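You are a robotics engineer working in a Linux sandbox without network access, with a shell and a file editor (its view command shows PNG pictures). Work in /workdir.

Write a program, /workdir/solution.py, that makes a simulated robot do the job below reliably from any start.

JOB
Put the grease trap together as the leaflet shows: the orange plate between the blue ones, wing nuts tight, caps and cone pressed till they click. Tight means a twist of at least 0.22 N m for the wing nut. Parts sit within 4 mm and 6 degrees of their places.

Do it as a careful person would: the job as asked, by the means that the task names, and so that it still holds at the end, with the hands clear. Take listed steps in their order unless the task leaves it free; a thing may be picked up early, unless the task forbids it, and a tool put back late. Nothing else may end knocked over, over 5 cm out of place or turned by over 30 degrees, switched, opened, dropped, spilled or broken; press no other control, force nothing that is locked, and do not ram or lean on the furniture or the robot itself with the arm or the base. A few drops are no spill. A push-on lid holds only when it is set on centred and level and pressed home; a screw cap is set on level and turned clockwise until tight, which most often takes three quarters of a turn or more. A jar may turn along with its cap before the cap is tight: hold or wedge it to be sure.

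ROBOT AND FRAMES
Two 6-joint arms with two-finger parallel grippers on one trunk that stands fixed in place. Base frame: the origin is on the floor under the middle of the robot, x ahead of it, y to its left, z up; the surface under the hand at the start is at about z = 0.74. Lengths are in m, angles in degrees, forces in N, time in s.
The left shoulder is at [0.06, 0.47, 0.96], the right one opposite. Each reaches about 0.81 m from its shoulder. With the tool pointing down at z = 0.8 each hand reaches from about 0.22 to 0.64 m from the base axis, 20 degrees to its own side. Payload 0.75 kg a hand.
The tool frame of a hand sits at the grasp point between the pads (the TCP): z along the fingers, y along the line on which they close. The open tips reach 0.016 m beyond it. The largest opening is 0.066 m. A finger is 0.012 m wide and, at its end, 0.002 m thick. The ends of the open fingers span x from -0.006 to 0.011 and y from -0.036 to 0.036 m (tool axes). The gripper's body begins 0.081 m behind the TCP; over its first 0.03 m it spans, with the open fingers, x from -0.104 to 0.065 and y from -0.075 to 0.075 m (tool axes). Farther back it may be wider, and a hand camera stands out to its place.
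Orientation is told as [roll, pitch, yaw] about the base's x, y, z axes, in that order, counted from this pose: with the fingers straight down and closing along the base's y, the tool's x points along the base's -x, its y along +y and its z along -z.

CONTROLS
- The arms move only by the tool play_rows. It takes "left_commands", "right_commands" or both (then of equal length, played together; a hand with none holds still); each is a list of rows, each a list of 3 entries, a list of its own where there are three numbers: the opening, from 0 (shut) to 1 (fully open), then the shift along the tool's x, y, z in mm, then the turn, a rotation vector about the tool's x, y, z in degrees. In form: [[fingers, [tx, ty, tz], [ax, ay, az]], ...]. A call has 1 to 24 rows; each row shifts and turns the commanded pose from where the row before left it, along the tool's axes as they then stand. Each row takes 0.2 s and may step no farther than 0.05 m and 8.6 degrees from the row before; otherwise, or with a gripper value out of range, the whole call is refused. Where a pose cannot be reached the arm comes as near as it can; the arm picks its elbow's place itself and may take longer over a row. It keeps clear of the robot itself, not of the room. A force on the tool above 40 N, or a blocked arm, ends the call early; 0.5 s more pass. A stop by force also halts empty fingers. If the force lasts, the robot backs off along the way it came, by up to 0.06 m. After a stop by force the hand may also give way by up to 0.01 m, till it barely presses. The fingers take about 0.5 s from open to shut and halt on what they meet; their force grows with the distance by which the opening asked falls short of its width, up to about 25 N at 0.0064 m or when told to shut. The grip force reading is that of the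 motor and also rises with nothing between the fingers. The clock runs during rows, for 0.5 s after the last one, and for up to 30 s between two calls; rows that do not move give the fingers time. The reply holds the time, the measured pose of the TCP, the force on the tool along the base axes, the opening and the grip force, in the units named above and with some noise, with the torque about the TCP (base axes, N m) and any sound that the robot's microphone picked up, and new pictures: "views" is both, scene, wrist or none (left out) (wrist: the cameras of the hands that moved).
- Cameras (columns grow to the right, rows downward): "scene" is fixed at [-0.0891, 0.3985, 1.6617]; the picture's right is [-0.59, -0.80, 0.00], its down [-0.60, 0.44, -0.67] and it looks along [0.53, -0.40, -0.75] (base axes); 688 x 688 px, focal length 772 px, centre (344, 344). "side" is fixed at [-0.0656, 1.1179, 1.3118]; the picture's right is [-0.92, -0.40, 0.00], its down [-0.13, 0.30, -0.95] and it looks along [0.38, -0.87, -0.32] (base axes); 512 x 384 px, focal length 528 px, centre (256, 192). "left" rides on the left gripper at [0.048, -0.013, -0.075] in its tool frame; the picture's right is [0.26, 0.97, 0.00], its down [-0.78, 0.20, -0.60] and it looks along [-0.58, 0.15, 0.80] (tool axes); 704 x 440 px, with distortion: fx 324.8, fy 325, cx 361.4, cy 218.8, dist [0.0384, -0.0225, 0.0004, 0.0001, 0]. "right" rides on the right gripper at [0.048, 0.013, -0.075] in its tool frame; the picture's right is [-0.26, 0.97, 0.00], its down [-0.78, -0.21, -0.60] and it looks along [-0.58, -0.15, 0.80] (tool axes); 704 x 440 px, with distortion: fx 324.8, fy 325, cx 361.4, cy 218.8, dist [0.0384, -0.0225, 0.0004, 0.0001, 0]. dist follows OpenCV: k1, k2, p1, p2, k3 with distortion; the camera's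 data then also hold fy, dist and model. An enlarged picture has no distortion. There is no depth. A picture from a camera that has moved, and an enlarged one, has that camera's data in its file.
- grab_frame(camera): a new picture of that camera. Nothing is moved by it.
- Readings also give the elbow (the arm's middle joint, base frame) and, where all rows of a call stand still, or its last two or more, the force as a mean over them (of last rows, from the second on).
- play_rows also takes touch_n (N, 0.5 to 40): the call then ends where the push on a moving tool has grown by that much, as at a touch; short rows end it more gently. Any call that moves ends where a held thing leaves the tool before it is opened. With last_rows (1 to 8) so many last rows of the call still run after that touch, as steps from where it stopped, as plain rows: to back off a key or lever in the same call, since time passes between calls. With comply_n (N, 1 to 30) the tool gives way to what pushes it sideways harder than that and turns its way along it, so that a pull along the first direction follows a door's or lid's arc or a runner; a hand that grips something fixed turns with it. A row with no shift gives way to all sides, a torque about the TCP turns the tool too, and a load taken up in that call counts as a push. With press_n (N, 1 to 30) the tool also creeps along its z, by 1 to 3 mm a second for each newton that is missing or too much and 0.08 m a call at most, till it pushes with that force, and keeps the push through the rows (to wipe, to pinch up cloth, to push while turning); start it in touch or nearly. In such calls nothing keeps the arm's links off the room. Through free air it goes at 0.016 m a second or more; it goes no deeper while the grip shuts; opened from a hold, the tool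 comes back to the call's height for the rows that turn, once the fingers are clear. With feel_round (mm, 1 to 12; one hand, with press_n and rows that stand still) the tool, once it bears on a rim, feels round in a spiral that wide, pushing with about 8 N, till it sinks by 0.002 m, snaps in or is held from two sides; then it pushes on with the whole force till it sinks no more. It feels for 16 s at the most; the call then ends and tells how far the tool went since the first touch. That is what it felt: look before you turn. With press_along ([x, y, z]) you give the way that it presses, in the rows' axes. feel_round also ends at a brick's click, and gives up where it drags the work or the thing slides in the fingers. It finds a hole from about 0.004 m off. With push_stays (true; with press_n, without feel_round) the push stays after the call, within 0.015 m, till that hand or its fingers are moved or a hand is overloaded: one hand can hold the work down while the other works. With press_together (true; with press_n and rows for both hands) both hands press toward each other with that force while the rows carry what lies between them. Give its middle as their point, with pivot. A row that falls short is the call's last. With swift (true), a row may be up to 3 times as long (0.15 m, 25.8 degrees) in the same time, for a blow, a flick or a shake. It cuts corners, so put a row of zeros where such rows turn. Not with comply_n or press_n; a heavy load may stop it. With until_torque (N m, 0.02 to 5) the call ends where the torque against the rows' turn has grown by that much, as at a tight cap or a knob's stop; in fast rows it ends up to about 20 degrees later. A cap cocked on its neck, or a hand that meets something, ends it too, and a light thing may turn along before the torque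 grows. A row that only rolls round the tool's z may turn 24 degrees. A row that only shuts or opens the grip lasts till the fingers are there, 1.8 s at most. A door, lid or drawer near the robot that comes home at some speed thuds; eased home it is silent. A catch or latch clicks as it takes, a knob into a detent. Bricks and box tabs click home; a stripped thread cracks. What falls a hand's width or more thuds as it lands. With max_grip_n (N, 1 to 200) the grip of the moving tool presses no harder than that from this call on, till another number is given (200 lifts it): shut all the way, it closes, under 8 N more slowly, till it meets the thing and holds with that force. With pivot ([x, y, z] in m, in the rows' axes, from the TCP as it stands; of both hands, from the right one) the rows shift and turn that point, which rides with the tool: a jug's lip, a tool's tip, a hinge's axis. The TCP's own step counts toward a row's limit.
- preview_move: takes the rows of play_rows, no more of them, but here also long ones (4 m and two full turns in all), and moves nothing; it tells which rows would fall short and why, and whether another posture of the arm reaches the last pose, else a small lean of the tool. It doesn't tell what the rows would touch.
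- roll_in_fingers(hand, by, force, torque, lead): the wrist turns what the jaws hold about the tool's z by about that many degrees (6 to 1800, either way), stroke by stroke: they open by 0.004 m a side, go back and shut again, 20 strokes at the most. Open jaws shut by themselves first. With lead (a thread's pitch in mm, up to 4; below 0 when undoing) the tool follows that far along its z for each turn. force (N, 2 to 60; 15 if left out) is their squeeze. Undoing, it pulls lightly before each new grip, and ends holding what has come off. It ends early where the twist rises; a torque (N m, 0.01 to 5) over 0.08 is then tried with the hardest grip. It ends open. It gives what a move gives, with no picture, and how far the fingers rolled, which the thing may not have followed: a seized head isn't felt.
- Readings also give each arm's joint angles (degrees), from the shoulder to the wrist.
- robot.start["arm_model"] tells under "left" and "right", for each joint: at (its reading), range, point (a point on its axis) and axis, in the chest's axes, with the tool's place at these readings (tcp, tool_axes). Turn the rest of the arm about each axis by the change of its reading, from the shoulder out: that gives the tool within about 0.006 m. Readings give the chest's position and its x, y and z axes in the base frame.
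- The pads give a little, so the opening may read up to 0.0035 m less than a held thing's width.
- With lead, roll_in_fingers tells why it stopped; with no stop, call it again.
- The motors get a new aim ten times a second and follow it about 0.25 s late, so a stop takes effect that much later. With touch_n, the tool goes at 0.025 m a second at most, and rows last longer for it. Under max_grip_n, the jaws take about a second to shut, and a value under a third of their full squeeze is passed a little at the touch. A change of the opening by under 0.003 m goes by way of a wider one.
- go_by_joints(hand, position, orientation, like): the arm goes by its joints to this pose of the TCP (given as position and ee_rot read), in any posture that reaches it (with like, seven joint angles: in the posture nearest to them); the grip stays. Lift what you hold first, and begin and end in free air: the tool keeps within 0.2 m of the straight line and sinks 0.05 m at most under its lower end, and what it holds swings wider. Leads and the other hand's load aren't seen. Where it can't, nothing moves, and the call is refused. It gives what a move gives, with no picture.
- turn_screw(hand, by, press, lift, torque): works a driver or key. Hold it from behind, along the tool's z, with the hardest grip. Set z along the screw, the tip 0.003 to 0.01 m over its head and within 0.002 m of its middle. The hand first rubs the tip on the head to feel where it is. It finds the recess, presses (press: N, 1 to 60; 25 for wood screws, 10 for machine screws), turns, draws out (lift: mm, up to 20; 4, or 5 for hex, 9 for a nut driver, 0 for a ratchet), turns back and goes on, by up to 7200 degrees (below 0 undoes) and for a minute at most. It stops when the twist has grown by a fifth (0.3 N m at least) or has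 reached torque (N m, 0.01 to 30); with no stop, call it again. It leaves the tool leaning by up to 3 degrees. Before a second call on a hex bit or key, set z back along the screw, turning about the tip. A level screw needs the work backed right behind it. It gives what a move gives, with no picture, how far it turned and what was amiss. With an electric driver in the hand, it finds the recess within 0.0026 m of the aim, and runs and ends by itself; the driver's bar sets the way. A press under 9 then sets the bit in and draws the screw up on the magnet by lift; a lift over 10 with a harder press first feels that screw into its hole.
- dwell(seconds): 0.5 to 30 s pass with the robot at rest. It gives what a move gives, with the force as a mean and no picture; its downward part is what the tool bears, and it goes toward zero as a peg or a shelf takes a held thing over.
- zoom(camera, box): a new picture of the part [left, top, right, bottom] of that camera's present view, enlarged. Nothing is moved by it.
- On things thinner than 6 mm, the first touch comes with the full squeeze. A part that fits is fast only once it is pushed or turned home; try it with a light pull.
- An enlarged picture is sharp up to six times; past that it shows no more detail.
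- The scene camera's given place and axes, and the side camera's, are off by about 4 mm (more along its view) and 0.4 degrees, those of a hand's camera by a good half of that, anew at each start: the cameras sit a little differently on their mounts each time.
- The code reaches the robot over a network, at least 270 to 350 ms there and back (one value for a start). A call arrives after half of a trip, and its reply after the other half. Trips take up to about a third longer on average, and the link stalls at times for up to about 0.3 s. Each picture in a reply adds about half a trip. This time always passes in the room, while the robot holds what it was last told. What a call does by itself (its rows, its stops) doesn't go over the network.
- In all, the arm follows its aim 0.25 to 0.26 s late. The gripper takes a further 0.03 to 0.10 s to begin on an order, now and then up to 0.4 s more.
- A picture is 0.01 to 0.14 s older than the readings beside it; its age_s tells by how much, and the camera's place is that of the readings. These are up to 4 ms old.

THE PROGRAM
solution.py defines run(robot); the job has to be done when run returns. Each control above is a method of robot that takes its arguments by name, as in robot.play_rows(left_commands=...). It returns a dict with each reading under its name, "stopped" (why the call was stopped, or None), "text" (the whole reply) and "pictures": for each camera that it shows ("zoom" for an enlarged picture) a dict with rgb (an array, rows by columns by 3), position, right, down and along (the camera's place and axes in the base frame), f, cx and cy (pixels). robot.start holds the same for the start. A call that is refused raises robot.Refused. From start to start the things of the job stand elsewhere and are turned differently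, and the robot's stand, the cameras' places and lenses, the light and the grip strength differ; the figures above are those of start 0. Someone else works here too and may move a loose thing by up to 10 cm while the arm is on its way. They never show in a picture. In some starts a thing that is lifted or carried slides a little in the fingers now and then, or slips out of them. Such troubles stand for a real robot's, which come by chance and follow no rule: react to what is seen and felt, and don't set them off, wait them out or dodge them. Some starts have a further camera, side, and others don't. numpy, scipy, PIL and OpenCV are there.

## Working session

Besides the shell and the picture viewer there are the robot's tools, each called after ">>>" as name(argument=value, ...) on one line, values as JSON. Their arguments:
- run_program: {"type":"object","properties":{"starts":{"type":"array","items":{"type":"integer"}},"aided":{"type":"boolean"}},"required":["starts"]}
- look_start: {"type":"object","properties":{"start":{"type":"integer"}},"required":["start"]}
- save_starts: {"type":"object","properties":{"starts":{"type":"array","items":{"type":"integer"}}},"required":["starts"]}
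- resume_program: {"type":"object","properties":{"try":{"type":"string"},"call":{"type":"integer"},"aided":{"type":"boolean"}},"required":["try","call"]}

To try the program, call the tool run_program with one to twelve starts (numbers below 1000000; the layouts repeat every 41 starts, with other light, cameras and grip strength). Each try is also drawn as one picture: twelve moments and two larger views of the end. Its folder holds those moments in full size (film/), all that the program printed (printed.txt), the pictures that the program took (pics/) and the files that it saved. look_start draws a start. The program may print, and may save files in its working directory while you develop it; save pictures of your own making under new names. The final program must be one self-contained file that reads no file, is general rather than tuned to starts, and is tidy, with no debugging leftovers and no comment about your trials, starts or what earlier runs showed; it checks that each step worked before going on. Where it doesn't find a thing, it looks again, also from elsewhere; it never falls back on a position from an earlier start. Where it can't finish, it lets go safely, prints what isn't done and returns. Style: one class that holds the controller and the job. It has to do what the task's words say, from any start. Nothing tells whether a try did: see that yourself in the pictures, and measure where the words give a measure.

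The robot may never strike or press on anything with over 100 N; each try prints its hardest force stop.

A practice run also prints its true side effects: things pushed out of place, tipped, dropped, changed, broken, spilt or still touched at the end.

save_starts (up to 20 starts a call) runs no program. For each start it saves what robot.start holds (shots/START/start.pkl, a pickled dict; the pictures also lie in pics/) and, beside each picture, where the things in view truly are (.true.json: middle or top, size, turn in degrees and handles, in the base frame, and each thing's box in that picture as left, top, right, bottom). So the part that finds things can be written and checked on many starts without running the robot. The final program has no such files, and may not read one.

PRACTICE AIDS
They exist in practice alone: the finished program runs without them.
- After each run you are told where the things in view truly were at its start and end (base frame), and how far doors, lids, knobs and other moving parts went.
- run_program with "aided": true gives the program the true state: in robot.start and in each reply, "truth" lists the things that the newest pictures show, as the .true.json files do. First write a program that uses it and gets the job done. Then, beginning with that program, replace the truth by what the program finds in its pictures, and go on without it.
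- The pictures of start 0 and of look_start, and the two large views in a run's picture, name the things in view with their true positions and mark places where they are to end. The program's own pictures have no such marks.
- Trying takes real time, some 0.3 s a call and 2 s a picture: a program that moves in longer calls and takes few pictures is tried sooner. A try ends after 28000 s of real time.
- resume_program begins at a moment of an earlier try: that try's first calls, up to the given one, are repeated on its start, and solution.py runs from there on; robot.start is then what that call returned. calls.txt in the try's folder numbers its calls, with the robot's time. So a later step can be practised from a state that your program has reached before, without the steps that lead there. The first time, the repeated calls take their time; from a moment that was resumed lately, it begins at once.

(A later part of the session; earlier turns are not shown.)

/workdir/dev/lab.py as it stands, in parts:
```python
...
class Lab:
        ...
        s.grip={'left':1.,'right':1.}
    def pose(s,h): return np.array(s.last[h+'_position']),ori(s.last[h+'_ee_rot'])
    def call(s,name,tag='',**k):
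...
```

```bash
cd /workdir; mkdir -p src; cat > src/a_geometry.py <<'E'
# ---------------------------------------------------------------- rigid motions

def rx(deg):
    c, s = math.cos(math.radians(deg)), math.sin(math.radians(deg))
    return np.array([[1, 0, 0], [0, c, -s], [0, s, c]])


def ry(deg):
    c, s = math.cos(math.radians(deg)), math.sin(math.radians(deg))
    return np.array([[c, 0, s], [0, 1, 0], [-s, 0, c]])


def rz(deg):
    c, s = math.cos(math.radians(deg)), math.sin(math.radians(deg))
    return np.array([[c, -s, 0], [s, c, 0], [0, 0, 1]])


def frame(at=(0, 0, 0), axes=None):
    T = np.eye(4)
    T[:3, 3] = at
    if axes is not None:
        T[:3, :3] = axes
    return T


def inv(T):
    return frame(-T[:3, :3].T @ T[:3, 3], T[:3, :3].T)


def apply(T, points):
    return np.asarray(points, float) @ T[:3, :3].T + T[:3, 3]


def shifted(T, by):
    return frame(T[:3, 3] + by, T[:3, :3])


def rotation(vector):
    return cv2.Rodrigues(np.asarray(vector, float))[0]


def turn_of(R):
    return Rotation.from_matrix(R).as_rotvec()


def twist(step, pivot):
    """The motion that shifts by step[:3] and turns by step[3:] (radians) about the pivot."""
    R = rotation(step[3:])
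    return frame(pivot - R @ pivot + step[:3], R)


def difference(A, B):
    """The shift and turn (radians), in base axes, that bring B onto A."""
    return np.r_[A[:3, 3] - B[:3, 3], turn_of(A[:3, :3] @ B[:3, :3].T)]


def blend(A, B, share):
    return twist(difference(B, A) * share, A[:3, 3]) @ A


def heading(T):
    return math.degrees(math.atan2(T[1, 0], T[0, 0]))


def lean_of(T):
    return math.degrees(math.acos(np.clip(T[2, 2], -1, 1)))


def wrap(deg, period=360.0):
    return (deg + period / 2) % period - period / 2


def spread(shift, turn):
    """Standard deviations of a pose (m, degrees; one number or one per axis) as a 6 x 6 root."""
    return np.diag(np.r_[np.broadcast_to(shift, 3), np.radians(np.broadcast_to(turn, 3))])

E
cat > src/c_mesh.py <<'E'
# ---------------------------------------------------------------- meshes (given in mm)

def loft(rings, paint):
    """A closed solid through rings of points that run anticlockwise about the way they are stacked."""
    rings = np.array(rings, float) / 1000
    m, n = rings.shape[:2]
    faces = []
    for i in range(m - 1):
        for j in range(n):
            a, b = i * n + j, i * n + (j + 1) % n
            faces += [(a, b, b + n), (a, b + n, a + n)]
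    top = (m - 1) * n
    for j in range(1, n - 1):
        faces += [(0, j + 1, j), (top, top + j, top + j + 1)]
    return rings.reshape(-1, 3), np.array(faces), paint


def prism(outline, axis, low, high, paint):
    """A convex outline over the two axes that follow `axis`, drawn out along it."""
    outline = np.array(outline, float)
    if cv2.contourArea(outline.astype(np.float32), True) < 0:
        outline = outline[::-1]
    rings = [np.roll(np.c_[np.full(len(outline), h), outline], axis, 1) for h in sorted((low, high))]
    return loft(rings, paint)


def slab(x, y, z, paint):
    return prism([(x[0], y[0]), (x[1], y[0]), (x[1], y[1]), (x[0], y[1])], 2, *z, paint)


def lathe(profile, paint, x=0.0, sides=32):
    """A round solid about an upright axis; the (radius, height) profile runs up outside, down inside."""
    a = np.arange(sides) * 2 * np.pi / sides
    return loft([np.c_[x + r * np.cos(a), r * np.sin(a), np.full(sides, z)] for r, z in profile], paint)


def tub(profile, paint):
    """A box with round corners through (half length, half width, corner radius, height) rings."""
    a = np.radians(np.repeat([0, 90, 180, 270], 4) + np.tile([0, 30, 60, 90], 4))
    sx, sy = np.repeat([1, -1, -1, 1], 4), np.repeat([1, 1, -1, -1], 4)
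    return loft([np.c_[sx * (x - r) + r * np.cos(a), sy * (y - r) + r * np.sin(a), np.full(16, z)]
                 for x, y, r, z in profile], paint)


def mesh(*solids):
    """Joins solids, and lists their edges with the two faces that meet in each."""
    starts = np.cumsum([0] + [len(s[0]) for s in solids])
    points = np.vstack([s[0] for s in solids])
    faces = np.vstack([s[1] + k for s, k in zip(solids, starts)])
    paints = np.concatenate([np.full(len(s[1]), s[2]) for s in solids])
    corner = points[faces]
    normals = np.cross(corner[:, 1] - corner[:, 0], corner[:, 2] - corner[:, 0])
    normals /= np.linalg.norm(normals, axis=1, keepdims=True) + 1e-15
    ends = np.sort(np.stack([faces, np.roll(faces, -1, 1)], 2).reshape(-1, 2), 1)
    order = np.lexsort(ends.T)
    ends, beside = ends[order][::2], (order // 3).reshape(-1, 2)
    bend = np.sum(normals[beside[:, 0]] * normals[beside[:, 1]], 1)
    real = bend < 0.9999
    return Record(points=points, faces=faces, paints=paints, normals=normals,
                  ends=ends[real], beside=beside[real], sharp=bend[real] < 0.8)

E
cat > src/e_vision.py <<'E'
# ---------------------------------------------------------------- pictures

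def view_of(picture):
    """A picture without distortion, as log colours, with its camera's pose and lens."""
    axes = np.column_stack([picture["right"], picture["down"], picture["along"]])
    rgb = np.ascontiguousarray(picture["rgb"])
    return Record(rgb=rgb, smooth=cv2.GaussianBlur(rgb.astype(np.float32), (0, 0), 0.8),
                  pose=frame(picture["position"], Rotation.from_matrix(axes).as_matrix()),
                  f=float(picture["f"]), centre=np.array([picture["cx"], picture["cy"]]) - 0.5,
                  size=np.array(rgb.shape[1::-1]))


def project(view, points):
    local = apply(inv(view.pose), points)
    return local[..., :2] / np.maximum(local[..., 2:], 1e-3) * view.f + view.centre


def ground(view, pixel, height):
    """Where the ray through a pixel meets a level plane."""
    ray = view.pose[:3, :3] @ np.r_[(np.asarray(pixel) - view.centre) / view.f, 1]
    return view.pose[:3, 3] + ray * (height - view.pose[2, 3]) / min(ray[2], -1e-3)


def cast(view, bodies, pixels):
    """Depth, paint, normal and body of the first surface behind each pixel."""
    rays = np.c_[(pixels - view.centre) / view.f, np.ones(len(pixels))].astype(np.float32)
    hit = Record(depth=np.full(len(rays), np.inf), paint=np.full(len(rays), NOTHING),
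                 normal=np.zeros((len(rays), 3)), body=np.full(len(rays), -1))
    for number, (shape, pose) in enumerate(bodies):
        T = inv(view.pose) @ pose
        points = apply(T, shape.points)
        near = np.arange(len(rays))
        if points[:, 2].min() > 0:
            flat = points[:, :2] / points[:, 2:]
            near = near[((rays[:, :2] >= flat.min(0)) & (rays[:, :2] <= flat.max(0))).all(1)]
        if not len(near):
            continue
        corner = points[shape.faces]
        sides = np.cross(corner, np.roll(corner, -1, 1))
        volume = np.sum(sides[:, 0] * corner[:, 2], 1)
        front = np.flatnonzero(volume < 0)
        sides = sides[front]
        planes = sides.astype(np.float32)
        inside = rays[near] @ planes[:, 0].T <= 0
        inside &= rays[near] @ planes[:, 1].T <= 0
        i, j = np.nonzero(inside)
        i = near[i]
        third = np.sum(rays[i] * planes[j, 2], 1) <= 0
        i, j = i[third], j[third]
        depth = volume[front[j]] / np.minimum(np.sum(rays[i] * sides[j].sum(1), 1), -1e-15)
        order = np.argsort(-depth)
        order = order[depth[order] < hit.depth[i[order]]]
        i, face = i[order], front[j[order]]
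        hit.depth[i], hit.paint[i], hit.body[i] = depth[order], shape.paints[face], number
        hit.normal[i] = shape.normals[face] @ T[:3, :3].T
    return hit


def contour(view, shape, pose, others=(), count=500):
    """Points on the edges of a shape that the view shows, with the paint on either side."""
    points = apply(pose, shape.points)
    eye = view.pose[:3, 3]
    normals = shape.normals @ pose[:3, :3].T
    facing = np.sum(normals * (eye - points[shape.faces[:, 0]]), 1) > 0
    one, two = facing[shape.beside].T
    depth = (points - eye) @ view.pose[:3, 2]
    edges = np.flatnonzero(((one != two) | (one & shape.sharp)) & (depth[shape.ends].min(1) > 0.01))
    a, b = (project(view, points[shape.ends[edges, k]]) for k in (0, 1))
    length = np.linalg.norm(b - a, axis=1) + 1e-9
    shown = length * ((np.maximum(a, b) > 0) & (np.minimum(a, b) < view.size)).all(1)
    total = np.cumsum(shown)
    marks = np.arange(1.0, total[-1] if len(total) else 0, max(3.0, np.minimum(shown, 700).sum() / (2 * count)))
    k = np.searchsorted(total, marks)
    share = (total[k] - marks) / length[k]
    ends = shape.ends[edges[k]]
    share = share / depth[ends[:, 1]] / (share / depth[ends[:, 1]] + (1 - share) / depth[ends[:, 0]])
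    at = points[ends[:, 0]] + share[:, None] * (points[ends[:, 1]] - points[ends[:, 0]])
    pixel, across = project(view, at), (b - a)[k, ::-1] * [1, -1] / length[k, None]
    within = ((pixel > 4) & (pixel < view.size - 5)).all(1)
    at, pixel, across, ends, share = (v[within] for v in (at, pixel, across, ends, share))
    hit = cast(view, [(shape, pose), *others], np.vstack([pixel - 0.6 * across, pixel + 0.6 * across]))
    n, own = len(at), (at - eye) @ view.pose[:3, 2]
    depth, paint, body = hit.depth.reshape(2, n), hit.paint.reshape(2, n), hit.body.reshape(2, n)
    slack = 0.0005 + 4 * own / view.f
    seen = (depth > own - slack).all(0) & (body == 0).any(0) & (paint != MASKED).all(0)
    flush = ((np.sum(hit.normal[:n] * hit.normal[n:], 1) > 0.9) & (paint[0] == paint[1])
             & (depth < own + 3 * slack).all(0))
    keep = seen & ~flush
    return Record(at=at[keep], pixel=pixel[keep], across=across[keep], paint=paint[:, keep],
                  ends=ends[keep], share=share[keep])


def colours(rgb):
    """Log brightness and two log colour ratios."""
    r, g, b = np.moveaxis(np.log(np.asarray(rgb, np.float32) + 12), -1, 0)
    return np.stack([np.log(np.sum(rgb, -1) / 3 + 12), (r - g) * 0.707, (r + g - 2 * b) * 0.408], -1)


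def crossings(view, line, reach):
    """For each contour point, the offsets (px) and merits of the picture's edges that cross its normal."""
    steps = np.arange(-reach - 2, reach + 3, dtype=np.float32)
    along = line.across[:, ::-1] * [1, -1]
    rgb = 0
    for side in (-2, 0, 2):
        grid = (line.pixel + side * along)[:, None] + steps[None, :, None] * line.across[:, None]
        rgb = rgb + cv2.remap(view.smooth, grid.astype(np.float32), None, cv2.INTER_LINEAR,
                              borderMode=cv2.BORDER_REPLICATE) / 3
    slope = (rgb[:, 2:] - rgb[:, :-2])
    level = (rgb[:, 2:] + rgb[:, :-2]) / 2
    level = cv2.blur(level, (5, 1))
    change = colours(np.maximum(level + slope / 2, 0)) - colours(np.maximum(level - slope / 2, 0))
    expected = colours(PAINTS[line.paint[1]]) - colours(PAINTS[line.paint[0]])
    hue = np.linalg.norm(expected[:, 1:], axis=1)[:, None]
    tint = np.einsum("nlc,nc->nl", change[..., 1:], expected[:, 1:]) / (hue + 1e-6)
    light = change[..., 0]
    grey = np.where(np.abs(expected[:, :1]) > 0.45, np.maximum(light * np.sign(expected[:, :1]), 0), np.abs(light))
    strength = np.where(hue > 0.25, np.maximum(tint, 0) + np.minimum(np.abs(light), 3 * np.maximum(tint, 0)), grey)
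    low, mid, high = strength[:, :-2], strength[:, 1:-1], strength[:, 2:]
    merit = np.where((mid > low) & (mid >= high), mid, 0)
    offset = steps[2:-2] + np.clip((high - low) / (2 * (2 * mid - low - high) + 1e-9), -0.5, 0.5)
    merit = merit ** 2 / (merit ** 2 + np.where(hue > 0.25, 0.15, 0.07) ** 2)
    return offset, merit


def leverage(view, line, pivot):
    """Pixels that each contour point moves along its normal for a shift and turn about the pivot."""
    local = apply(inv(view.pose), line.at)
    pull = np.c_[line.across, -np.sum(line.across * local[:, :2], 1) / local[:, 2]] * view.f / local[:, 2:]
    pull = pull @ view.pose[:3, :3].T
    return np.c_[pull, np.cross(line.at - pivot, pull)]


def scatter_search(gain, offset, merit, start, width):
    """The best of many trial steps, drawn ever closer round the leading ones."""
    random = np.random.default_rng(0)
    pick = np.linspace(0, len(gain) - 1, min(len(gain), 350)).astype(int)
    gain, reach = gain[pick], merit.shape[1] // 2
    trials = random.standard_normal((2500, len(start))) * width + start
    trials[0] = start
    scale = max(np.sqrt(np.mean(np.sum(gain ** 2, 1))) * width, 1.0)
    shape = np.linalg.cholesky(np.linalg.inv(gain.T @ gain / len(gain) + np.eye(len(start)) * (scale / width) ** 2 / 9))
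    for blur in np.geomspace(max(scale / 5, 1.5), 1.2, 5):
        span = int(2.5 * blur)
        table = np.zeros((len(pick), 2 * (reach + span) + 3), np.float32)
        for k in range(-span, span + 1):
            part = table[:, 1 + span + k:1 + span + k + merit.shape[1]]
            np.maximum(part, merit[pick] * math.exp(-0.5 * (k / blur) ** 2), out=part)
        column = np.clip(np.rint(trials @ gain.T).astype(int) + reach + span + 1, 0, table.shape[1] - 1)
        score = table[np.arange(len(pick)), column].mean(1) - 0.004 * np.sum(trials ** 2, 1)
        best = trials[np.argsort(-score)[:40]]
        trials = np.vstack([best, np.repeat(best, 30, 0) + random.standard_normal((1200, len(start))) @ shape.T * blur * 0.7])
    return best[0]


def fit(views, shape, guess, root, others=(), pivot=None, rounds=3):
    """The pose near `guess` at which the shape's edges lie on those of the pictures.

    `root` is the root of the guess's covariance about the pivot. The result holds the pose, the share
    of edge points that found an edge (match), their number, and what the pictures tell (information).
    """
    pivot = guess[:3, 3] if pivot is None else pivot
    root = root[:, np.abs(root).sum(0) > 0]
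    z = np.zeros(root.shape[1])
    result = Record(pose=guess, match=0.0, count=0, information=np.zeros((6, 6)), step=np.zeros(6))
    for stage in range(rounds):
        pose = twist(root @ z, pivot) @ guess
        lines = [(v, contour(v, shape, pose, others)) for v in views]
        lines = [(v, line) for v, line in lines if len(line.at)]
        if sum(len(line.at) for _, line in lines) < 12:
            return result
        lever = np.vstack([leverage(v, line, pivot + root[:3] @ z) for v, line in lines])
        gain = lever @ root
        width = 1.0 if stage == 0 else 0.25
        search = stage < rounds - 1
        reach = int(np.clip(2.6 * width * np.sqrt(np.mean(np.sum(gain ** 2, 1))), 6, 110)) if search else 6
        offset, merit = (np.vstack(v) for v in zip(*[crossings(v, line, reach) for v, line in lines]))
        step = scatter_search(gain, offset, merit, z, width) if search else np.zeros_like(z)
        rows = np.arange(len(gain))
        for blur in (2.0, 1.6, 1.3, 1.1, 1.0, 1.0):
            miss = offset - (gain @ step)[:, None]
            vote = merit * np.exp(-0.5 * (miss / (1.3 * blur)) ** 2)
            best = vote.argmax(1)
            weight = vote[rows, best] / (0.6 ** 2 * max(1.0, len(gain) / 100))
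            normal = gain.T * weight @ gain + np.eye(len(z))
            step = step + np.linalg.solve(normal, gain.T @ (weight * miss[rows, best]) - (z + step))
        z = z + step
        result = Record(pose=twist(root @ z, pivot) @ guess, match=float(vote[rows, best].mean()), count=len(gain),
                        information=lever.T * weight @ lever, step=root @ z)
    return result

E
sed -i 's/step = scatter_search(gain, offset, merit, z, width) if search/step = scatter_search(gain, merit, z, width) if search/; s/def scatter_search(gain, offset, merit, start, width)/def scatter_search(gain, merit, start, width)/; s/trials = random.standard_normal((2500, len(start))) \* width + start/trials = random.standard_normal((2500, len(start))) * width/; s/    trials\[0\] = start/    trials[0] = 0/; s/0.004 \* np.sum(trials \*\* 2, 1)/0.004 * np.sum((start + trials) ** 2, 1)/' src/e_vision.py
cat > src/0_head.py <<'E'
"""Puts the grease trap together with two soft arms and their cameras."""
import math
from types import SimpleNamespace as Record

import cv2
import numpy as np
from scipy.spatial.transform import Rotation

BENCH = 0.74
NOTHING, MASKED, STEEL, GREY, WHITE, BLACK, YELLOW, BLUE, ORANGE, GREEN, RED, WOOD, PAPER = range(13)
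PAINTS = np.array([(125, 125, 127), (35, 35, 35), (125, 125, 123), (120, 120, 125), (230, 230, 226), (38, 38, 38),
                   (215, 175, 35), (50, 100, 190), (215, 100, 35), (60, 120, 75), (230, 55, 45), (140, 105, 65),
                   (215, 208, 195)], np.float32)


E
cat > dev/shapes.py <<'E'
# parametric models for measuring
P0=dict(
 tank=dict(hx=136,hy=75,wall=2.5,H=120,fl=3,fx=168,fy=30,ft=3,sx=153,sr=3,sz=137,s1=-48,s2=2,s3=53,gap=3,rt=4,ry=63,rz=119,rc=110,top=5,kx=97,ko=20,ki=16,kz=32,lx=115,l0=60,l1=95,ez=42,ey=62,pr=16,pz=70,px=160),
 lid=dict(hx=168,hy=77,t=4,sx=153,hr=5,vx=98,vo=13,vi=9,vz=16,ix=-90,io=21,ii=17,iz=17,h0=-33,h1=38,hw=7,hz=33),
 basket=dict(hx=36,hy=69,H=64,wall=3,r=5,fl=3,hw=7,hz=68,hb=56,hx2=35),
 baffle=dict(t=2,hy=70.5,H=103,b=30,ly=58,tt=6,ty=21,t0=85,t1=105),
 weir=dict(t=2,hy=70.5,H=103,n=66,ly=56,ny=20,tt=6,ty=21,t0=85,t1=105),
 pipe=dict(r=15,R=19.5,z0=69,z1=74,rt=15.5,ri=12.5,H=85,ch=1),
 cap=dict(r=20.4,H=17,c=1.2),
 vent=dict(r=18,H=18,c=2),
 cone=dict(r=16,z0=24,z1=44,R=26,H=56,Ri=22.5,ri=12),
 nut=dict(r=9.5,H=14,ri=3.5,t=2.5,w=21,z0=6,z1=16,z2=24,w2=14),
 rack=dict(hx=80,hy=75,t=8,g=3,pt=9,y0=53,y1=73,H=55,d=55),
)
def build(V,name,p):
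    p=V.Record(**p); S=V.STEEL
    if name=='tank':
        ix,iy=p.hx-p.wall,p.hy-p.wall
        s=[V.tub([(p.hx,p.hy,3,0),(p.hx,p.hy,3,p.H),(ix,iy,1,p.H),(ix,iy,1,p.fl)],S)]
        for k in(-1,1):
            s+=[V.slab((k*p.hx,k*p.fx),(-p.fy,p.fy),(p.H-p.ft,p.H),S),V.lathe([(p.sr,p.H),(p.sr,p.sz)],S,k*p.sx,12),V.slab((-ix,p.s1-p.gap-p.rt),(k*p.ey,k*iy),(p.ez-5,p.ez),S)]
            for x in(p.s1,p.s2,p.s3):
                for m in(-1,1):
                    s.append(V.prism([(p.fl,x+m*p.gap),(p.rc,x+m*p.gap),(p.rz,x+m*p.top),(p.rz,x+m*(p.gap+p.rt)),(p.fl,x+m*(p.gap+p.rt))],1,k*p.ry,k*iy,S))
        s.append(V.lathe([(p.ko,p.fl),(p.ko,p.kz),(p.ki,p.kz),(p.ki,p.fl+1)],V.WHITE,p.kx))
        s.append(V.slab((-p.lx,p.lx),(-p.hy-.1,-p.hy+1),(p.l0,p.l1),V.PAPER))
        a=V.np.arange(20)*V.np.pi/10
        s.append(V.prism(V.np.c_[p.pr*V.np.cos(a),p.pz+p.pr*V.np.sin(a)],0,p.hx,p.px,S))
    if name=='lid':
        G=V.GREEN
        s=[V.slab((-p.hx,p.hx),(-p.hy,p.hy),(0,p.t),G),V.slab((p.h0,p.h1),(-p.hw,p.hw),(p.t,p.hz),G),V.lathe([(p.vo,p.t),(p.vo,p.vz),(p.vi,p.vz),(p.vi,p.t+.1)],G,p.vx),V.lathe([(p.io,p.t),(p.io,p.iz),(p.ii,p.iz),(p.ii,p.t+.1)],G,p.ix)]
        s+=[V.lathe([(p.hr,1),(p.hr,p.t+.1)],V.NOTHING,k*p.sx,16) for k in(-1,1)]
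    if name=='basket':
        s=[V.tub([(p.hx,p.hy,p.r,0),(p.hx,p.hy,p.r,p.H),(p.hx-p.wall,p.hy-p.wall,2,p.H),(p.hx-p.wall,p.hy-p.wall,2,p.fl)],V.YELLOW),V.slab((-p.hx2,p.hx2),(-p.hw,p.hw),(p.hb,p.hz),V.YELLOW)]
    if name=='baffle':
        B=V.BLUE; t=(-p.t,p.t)
        s=[V.slab(t,(-p.hy,p.hy),(p.b,p.H),B),V.slab(t,(-p.hy,-p.ly),(0,p.b),B),V.slab(t,(p.ly,p.hy),(0,p.b),B),V.slab((-p.tt,p.tt),(-p.ty,p.ty),(p.t0,p.t1),B)]
    if name=='weir':
        B=V.ORANGE; t=(-p.t,p.t)
        s=[V.slab(t,(-p.hy,p.hy),(0,p.n),B),V.slab(t,(-p.hy,-p.ly),(p.n,p.H),B),V.slab(t,(p.ly,p.hy),(p.n,p.H),B),V.slab(t,(-p.ny,p.ny),(p.n,p.t0),B),V.slab((-p.tt,p.tt),(-p.ty,p.ty),(p.t0,p.t1),B)]
    if name=='pipe': s=[V.lathe([(p.r,0),(p.r,p.z0),(p.R,p.z0),(p.R,p.z1),(p.rt,p.z1),(p.rt,p.H),(p.ri,p.H),(p.ri,1)],V.WHITE)]
    if name=='cap': s=[V.lathe([(p.r,0),(p.r,p.H-p.c),(p.r-p.c,p.H)],V.RED)]
    if name=='vent': s=[V.lathe([(p.r,0),(p.r,p.H-p.c),(p.r-p.c,p.H)],V.BLACK)]
    if name=='cone': s=[V.lathe([(p.r,0),(p.r,p.z0),(p.R,p.z1),(p.R,p.H),(p.Ri,p.H),(p.Ri,p.z1+1),(p.ri,p.z0),(p.ri,1)],V.GREY)]
    if name=='nut':
        s=[V.lathe([(p.r,0),(p.r,p.H),(p.ri,p.H),(p.ri,1)],V.BLACK,sides=24)]
        s+=[V.prism([(p.z0,k*8.5),(p.z1,k*p.w),(p.z2,k*(p.w-2)),(p.z2,k*p.w2),(p.H,k*8.5)],1,-p.t,p.t,V.BLACK) for k in(-1,1)]
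    if name=='rack':
        s=[V.slab((-p.hx,p.hx),(-p.hy,p.hy),(0,p.t),V.WOOD)]
        s+=[V.slab((x+m*p.g,x+m*p.pt),(k*p.y0,k*p.y1),(p.t,p.H),V.WOOD) for x in(-p.d,0,p.d) for m in(-1,1) for k in(-1,1)]
    return V.mesh(*s)
E
cat > dev/lib.py <<'E'
import sys,glob,types,pickle,json,time,os
import numpy as np, cv2
sys.path.insert(0,'/workdir/dev')
np.set_printoptions(precision=2,suppress=True,linewidth=170)
def source(): return ''.join(open(f).read().rstrip('\n')+'\n\n\n' for f in sorted(glob.glob('/workdir/src/*.py'))).rstrip('\n')+'\n'
V=types.ModuleType('V'); exec(compile(source(),'SRC','exec'),V.__dict__)
NAMES={'grease trap tank':'tank','trap lid':'lid','scrap basket':'basket','baffle plate':'baffle','weir plate':'weir','standpipe':'pipe','pipe cap':'cap','vent cap':'vent','inlet cone':'cone','wing nut':'nut','slotted drying block':'rack'}
def truth(things):
    out=[(NAMES[t['name']],V.frame([*t['centre'][:2],t['foot_top_z'][0]],V.rz(t['yaw']))) for t in things if t['name'] in NAMES and NAMES[t['name']]!='rack']
    b=[T for n,T in out if n=='baffle']
    if len(b)==2: out.append(('rack',V.shifted(b[0],[0,0,-.008])))
    return out
def draw(view,shape,T,others=(),im=None,col=(0,255,255),scale=1):
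    if im is None: im=cv2.resize(view.rgb[:,:,::-1],None,fx=scale,fy=scale,interpolation=cv2.INTER_CUBIC)
    c=V.contour(view,shape,T,others,count=900)
    for p in c.pixel:
        x,y=np.rint((p+.5)*scale-.5).astype(int); im[y,x]=col
        if x+1<im.shape[1]: im[y,x+1]=col
    return im
def montage(ims,cols,out='/workdir/tmp/m.png',W=2000):
    h=max(i.shape[0] for i in ims); w=max(i.shape[1] for i in ims); rows=(len(ims)+cols-1)//cols
    M=np.zeros((rows*h,cols*w,3),np.uint8)
    for k,i in enumerate(ims):
        r,c=divmod(k,cols); M[r*h:r*h+i.shape[0],c*w:c*w+i.shape[1]]=i
    if M.shape[1]>W: s=W/M.shape[1]; M=cv2.resize(M,None,fx=s,fy=s,interpolation=cv2.INTER_AREA)
    cv2.imwrite(out,M)
E
cat > tmp/t1.py <<'E'
import sys; sys.path.insert(0,'/workdir/dev')
from lib import *; import shapes
M={n:shapes.build(V,n,p) for n,p in shapes.P0.items()}
L=pickle.load(open('runs/010_start2/log.pkl','rb'))
th=json.load(open('shots/2/pics/000_scene.true.json'))['things']; T=truth(th)
names=[]
for t in th:
    if 'baffle' not in t['name'] and t['name'] not in names: names.append(t['name'])
Z=[e for e in L if e[0]=='zoom']
ims=[]
for e,n in zip(Z,names):
    v=V.view_of(e[3]['pictures']['zoom']); n=NAMES[n]; k=[i for i,x in enumerate(T) if x[0]==n][-1]
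    t=time.time(); r=V.fit([v],M[n],T[k][1],V.spread([.008,.008,0],[0,0,1]),rounds=4)
    print(n,r.step[:3]*1000,np.degrees(r.step[3:]),round(r.match,2),r.count,round(time.time()-t,2),v.size,v.f)
    ims.append(draw(v,M[n],r.pose))
montage(ims,3)
E
python3 tmp/t1.py
```

```text
weir [0.1  3.85 0.  ] [0.   0.   0.71] 0.33 728 0.49 [688 688] 4666.7
basket [-2.01 -1.43  0.  ] [0.   0.   0.18] 0.54 625 0.53 [688 688] 4246.3
pipe [-1.58  5.47  0.  ] [ 0.    0.   -0.48] 0.41 504 0.57 [688 688] 7481.6
lid [-2.48  1.79  0.  ] [0.   0.   0.17] 0.67 871 0.6 [688 688] 1394.5
cap [-2.   2.1  0. ] [0.   0.   0.34] 0.6 724 0.7 [688 688] 9819.6
nut [-2.98  3.5   0.  ] [0.   0.   0.79] 0.42 535 0.61 [688 688] 9242.0
cone [-2.52  2.86  0.  ] [ 0.    0.   -0.13] 0.71 645 0.55 [688 688] 6638.6
vent [-2.39  1.7   0.  ] [0.   0.   0.45] 0.47 800 0.65 [688 688] 9242.0
tank [-2.48  1.75  0.  ] [ 0.    0.   -0.09] 0.6 505 0.49 [688 688] 1745.7
```

View /workdir/tmp/m.png

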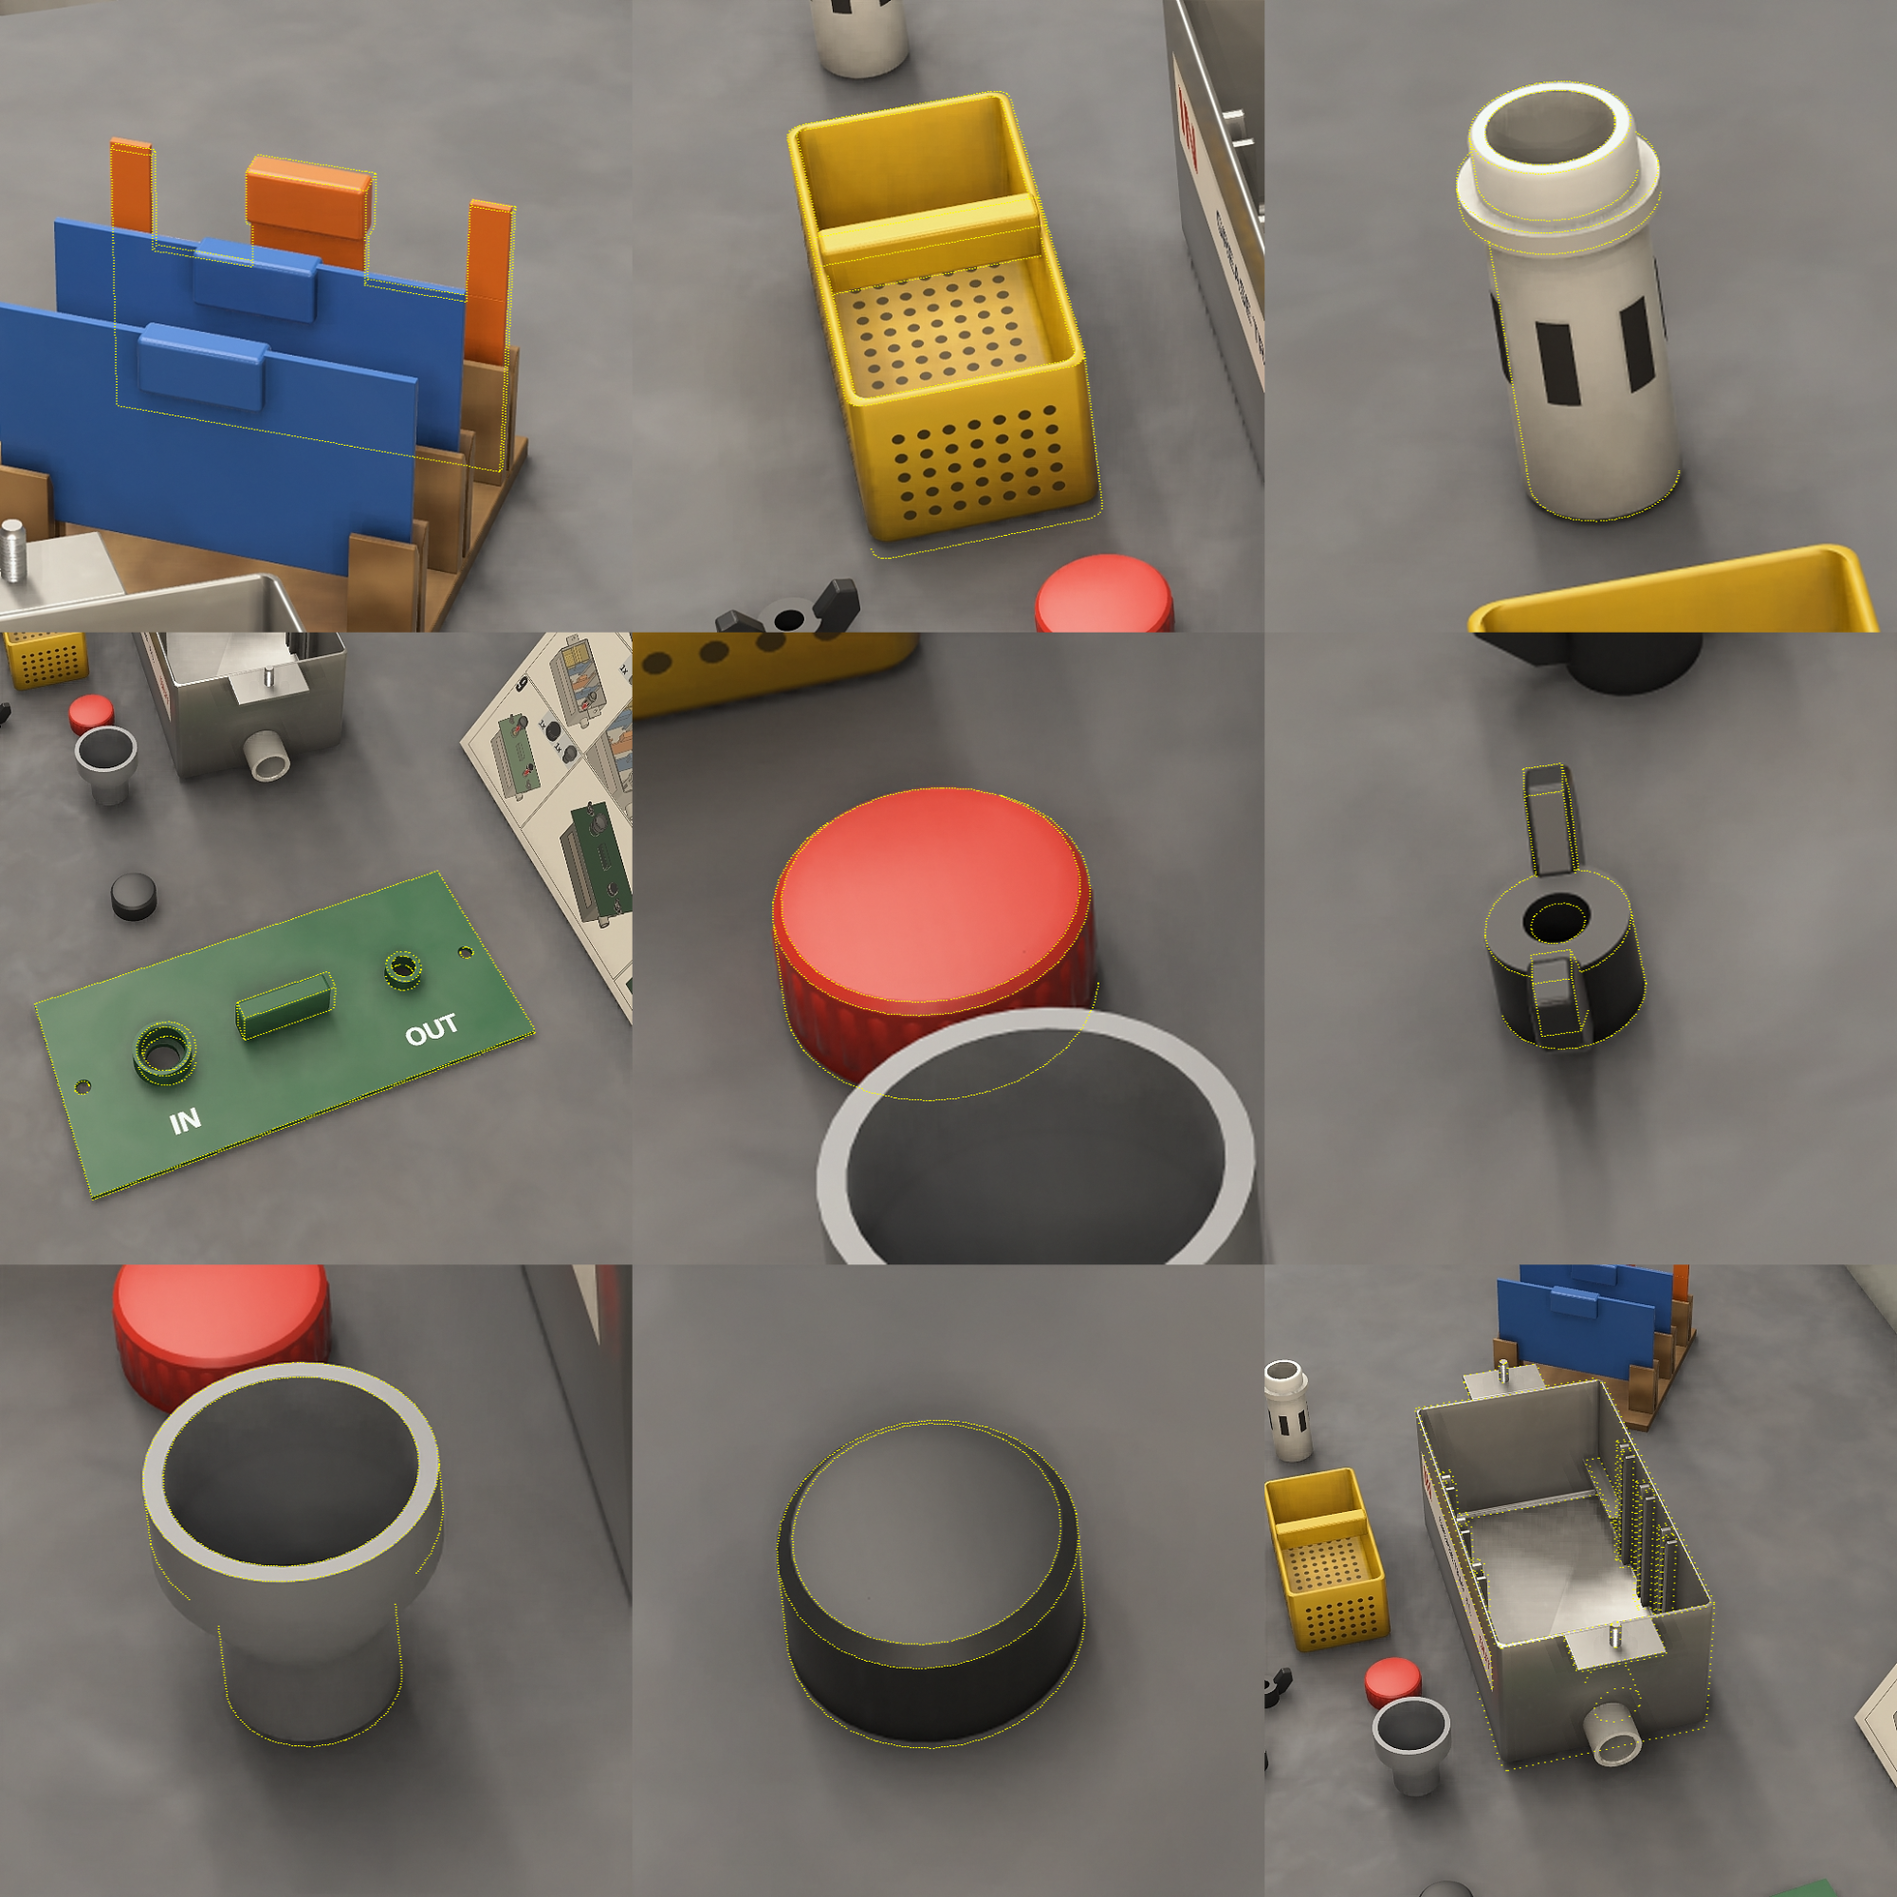

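```bash
cd /workdir; cat > dev/bundle.py <<'E'
from lib import *; import shapes
def bundle(name,p,obs,free,iters=5,sig=2.0,reach=14,others=lambda o:()):
    # obs: list of dict(view,T0,root,z)
    p=dict(p); p0=dict(p)
    for it in range(iters):
        S=shapes.build(V,name,p); D=[(shapes.build(V,name,{**p,k:p[k]+.01}).points-S.points)/.01 for k in free]
        data=[]
        for o in obs:
            T=V.twist(o['root']@o['z'],o['pivot'])@o['T0']; c=V.contour(o['view'],S,T,o.get('others',()))
            if len(c.at)<20: continue
            lev=V.leverage(o['view'],c,o['pivot']+o['root'][:3]@o['z'])
            Jp=np.stack([np.sum(lev[:,:3]*((d[c.ends[:,0]]*(1-c.share[:,None])+d[c.ends[:,1]]*c.share[:,None])@T[:3,:3].T),1) for d in D],1)
            off,mer=V.crossings(o['view'],c,reach); data.append((o,lev@o['root'],Jp,off,mer,np.zeros(6)))
        dp=np.zeros(len(free))
        for blur in ([6,5,4,3,2] if it<iters-2 else [2.5,2,1.5,1.2]):
            H=np.eye(len(free))/sig**2; g=-(np.array([p[k]-p0[k] for k in free])+dp)/sig**2; back=[]; ms=[]
            for o,Jz,Jp,off,mer,dz in data:
                miss=off-(Jz@dz+Jp@dp)[:,None]; vote=mer*np.exp(-.5*(miss/blur/1.3)**2); b=vote.argmax(1); r=np.arange(len(b)); w=vote[r,b]/2; e=miss[r,b]; ms.append(vote[r,b].mean()); o['m']=ms[-1]
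                A=np.linalg.inv(Jz.T*w@Jz+np.eye(6)); B=Jz.T*w@Jp; a=Jz.T@(w*e)-(o['z']+dz)
                H+=Jp.T*w@Jp-B.T@A@B; g+=Jp.T@(w*e)-B.T@A@a; back.append((A,B,a,dz))
            s=np.linalg.solve(H,g); dp+=s
            for A,B,a,dz in back: dz+=A@(a-B@s)
        for k,d in zip(free,dp): p[k]+=d
        for o,*_,dz in data: o['z']=o['z']+dz
    sd=np.sqrt(np.diag(np.linalg.inv(H)))
    print(name,len(data),'match',np.round(np.mean(ms),2),' '.join(f'{k}={p[k]:.2f}'+('?' if s>.3 else '') for k,s in zip(free,sd)))
    return p
def start_obs(view,S,T0,root,pivot=None,others=()):
    pivot=T0[:3,3] if pivot is None else pivot
    r=V.fit([view],S,T0,root,others,pivot,rounds=4)
    return dict(view=view,T0=T0,root=root,pivot=pivot,z=np.linalg.lstsq(root,r.step,rcond=None)[0],m=r.match,others=others)
def pose_of(o): return V.twist(o['root']@o['z'],o['pivot'])@o['T0']
E
cat > tmp/t2.py <<'E'
import sys; sys.path.insert(0,'/workdir/dev')
from bundle import *
from lab import ori
P=dict(shapes.P0['tank'],pz=36,px=168,fl=9)
S=shapes.build(V,'tank',P); obs=[]
for st in(1,2):
    L=pickle.load(open(f'runs/010_start{st}/log.pkl','rb')); T=dict(truth(json.load(open(f'shots/{st}/pics/000_scene.true.json'))['things']))['tank']
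    for e in L:
        if e[0]=='zoom' and e[2]['camera']!='scene':
            h=e[2]['camera']; v=V.view_of(e[3]['pictures']['zoom'])
            o=start_obs(v,S,T,V.spread(.005,2.5),v.pose[:3,3]); o.update(h=h,st=st,r=e[5]); obs.append(o)
print(np.array([o['m'] for o in obs]))
good=[o for o in obs if o['m']>.4]
P=bundle('tank',P,good,[k for k in P if k not in('fx','sz')],iters=5,reach=8)
S=shapes.build(V,'tank',P)
pickle.dump((P,obs),open('tmp/tank.pkl','wb'))
montage([draw(o['view'],S,pose_of(o),col=(0,0,255),scale=1.4) for o in [obs[i] for i in(3,9,16,39)]],2)
E
python3 tmp/t2.py
```

```text
[0.53 0.6  0.62 0.53 0.54 0.59 0.54 0.61 0.51 0.69 0.59 0.66 0.54 0.55 0.59 0.55 0.54 0.64 0.59 0.63 0.65 0.65 0.57 0.66 0.54 0.56 0.61 0.7  0.67 0.62 0.61 0.62 0.65
 0.56 0.56 0.62 0.59 0.65 0.66 0.62 0.58 0.55 0.52 0.57]
tank 44 match 0.72 hx=134.38 hy=74.91 wall=2.14 H=119.66 fl=9.28 fy=30.07 ft=2.81 sx=152.75 sr=2.20 s1=-47.98 s2=2.12 s3=52.17 gap=0.24 rt=5.27 ry=65.09 rz=115.60 rc=108.69 top=6.25 kx=98.49 ko=21.43 ki=16.05 kz=30.93 lx=115.52 l0=57.32 l1=93.98 ez=44.63 ey=60.60 pr=15.15? pz=31.97? px=163.56
```

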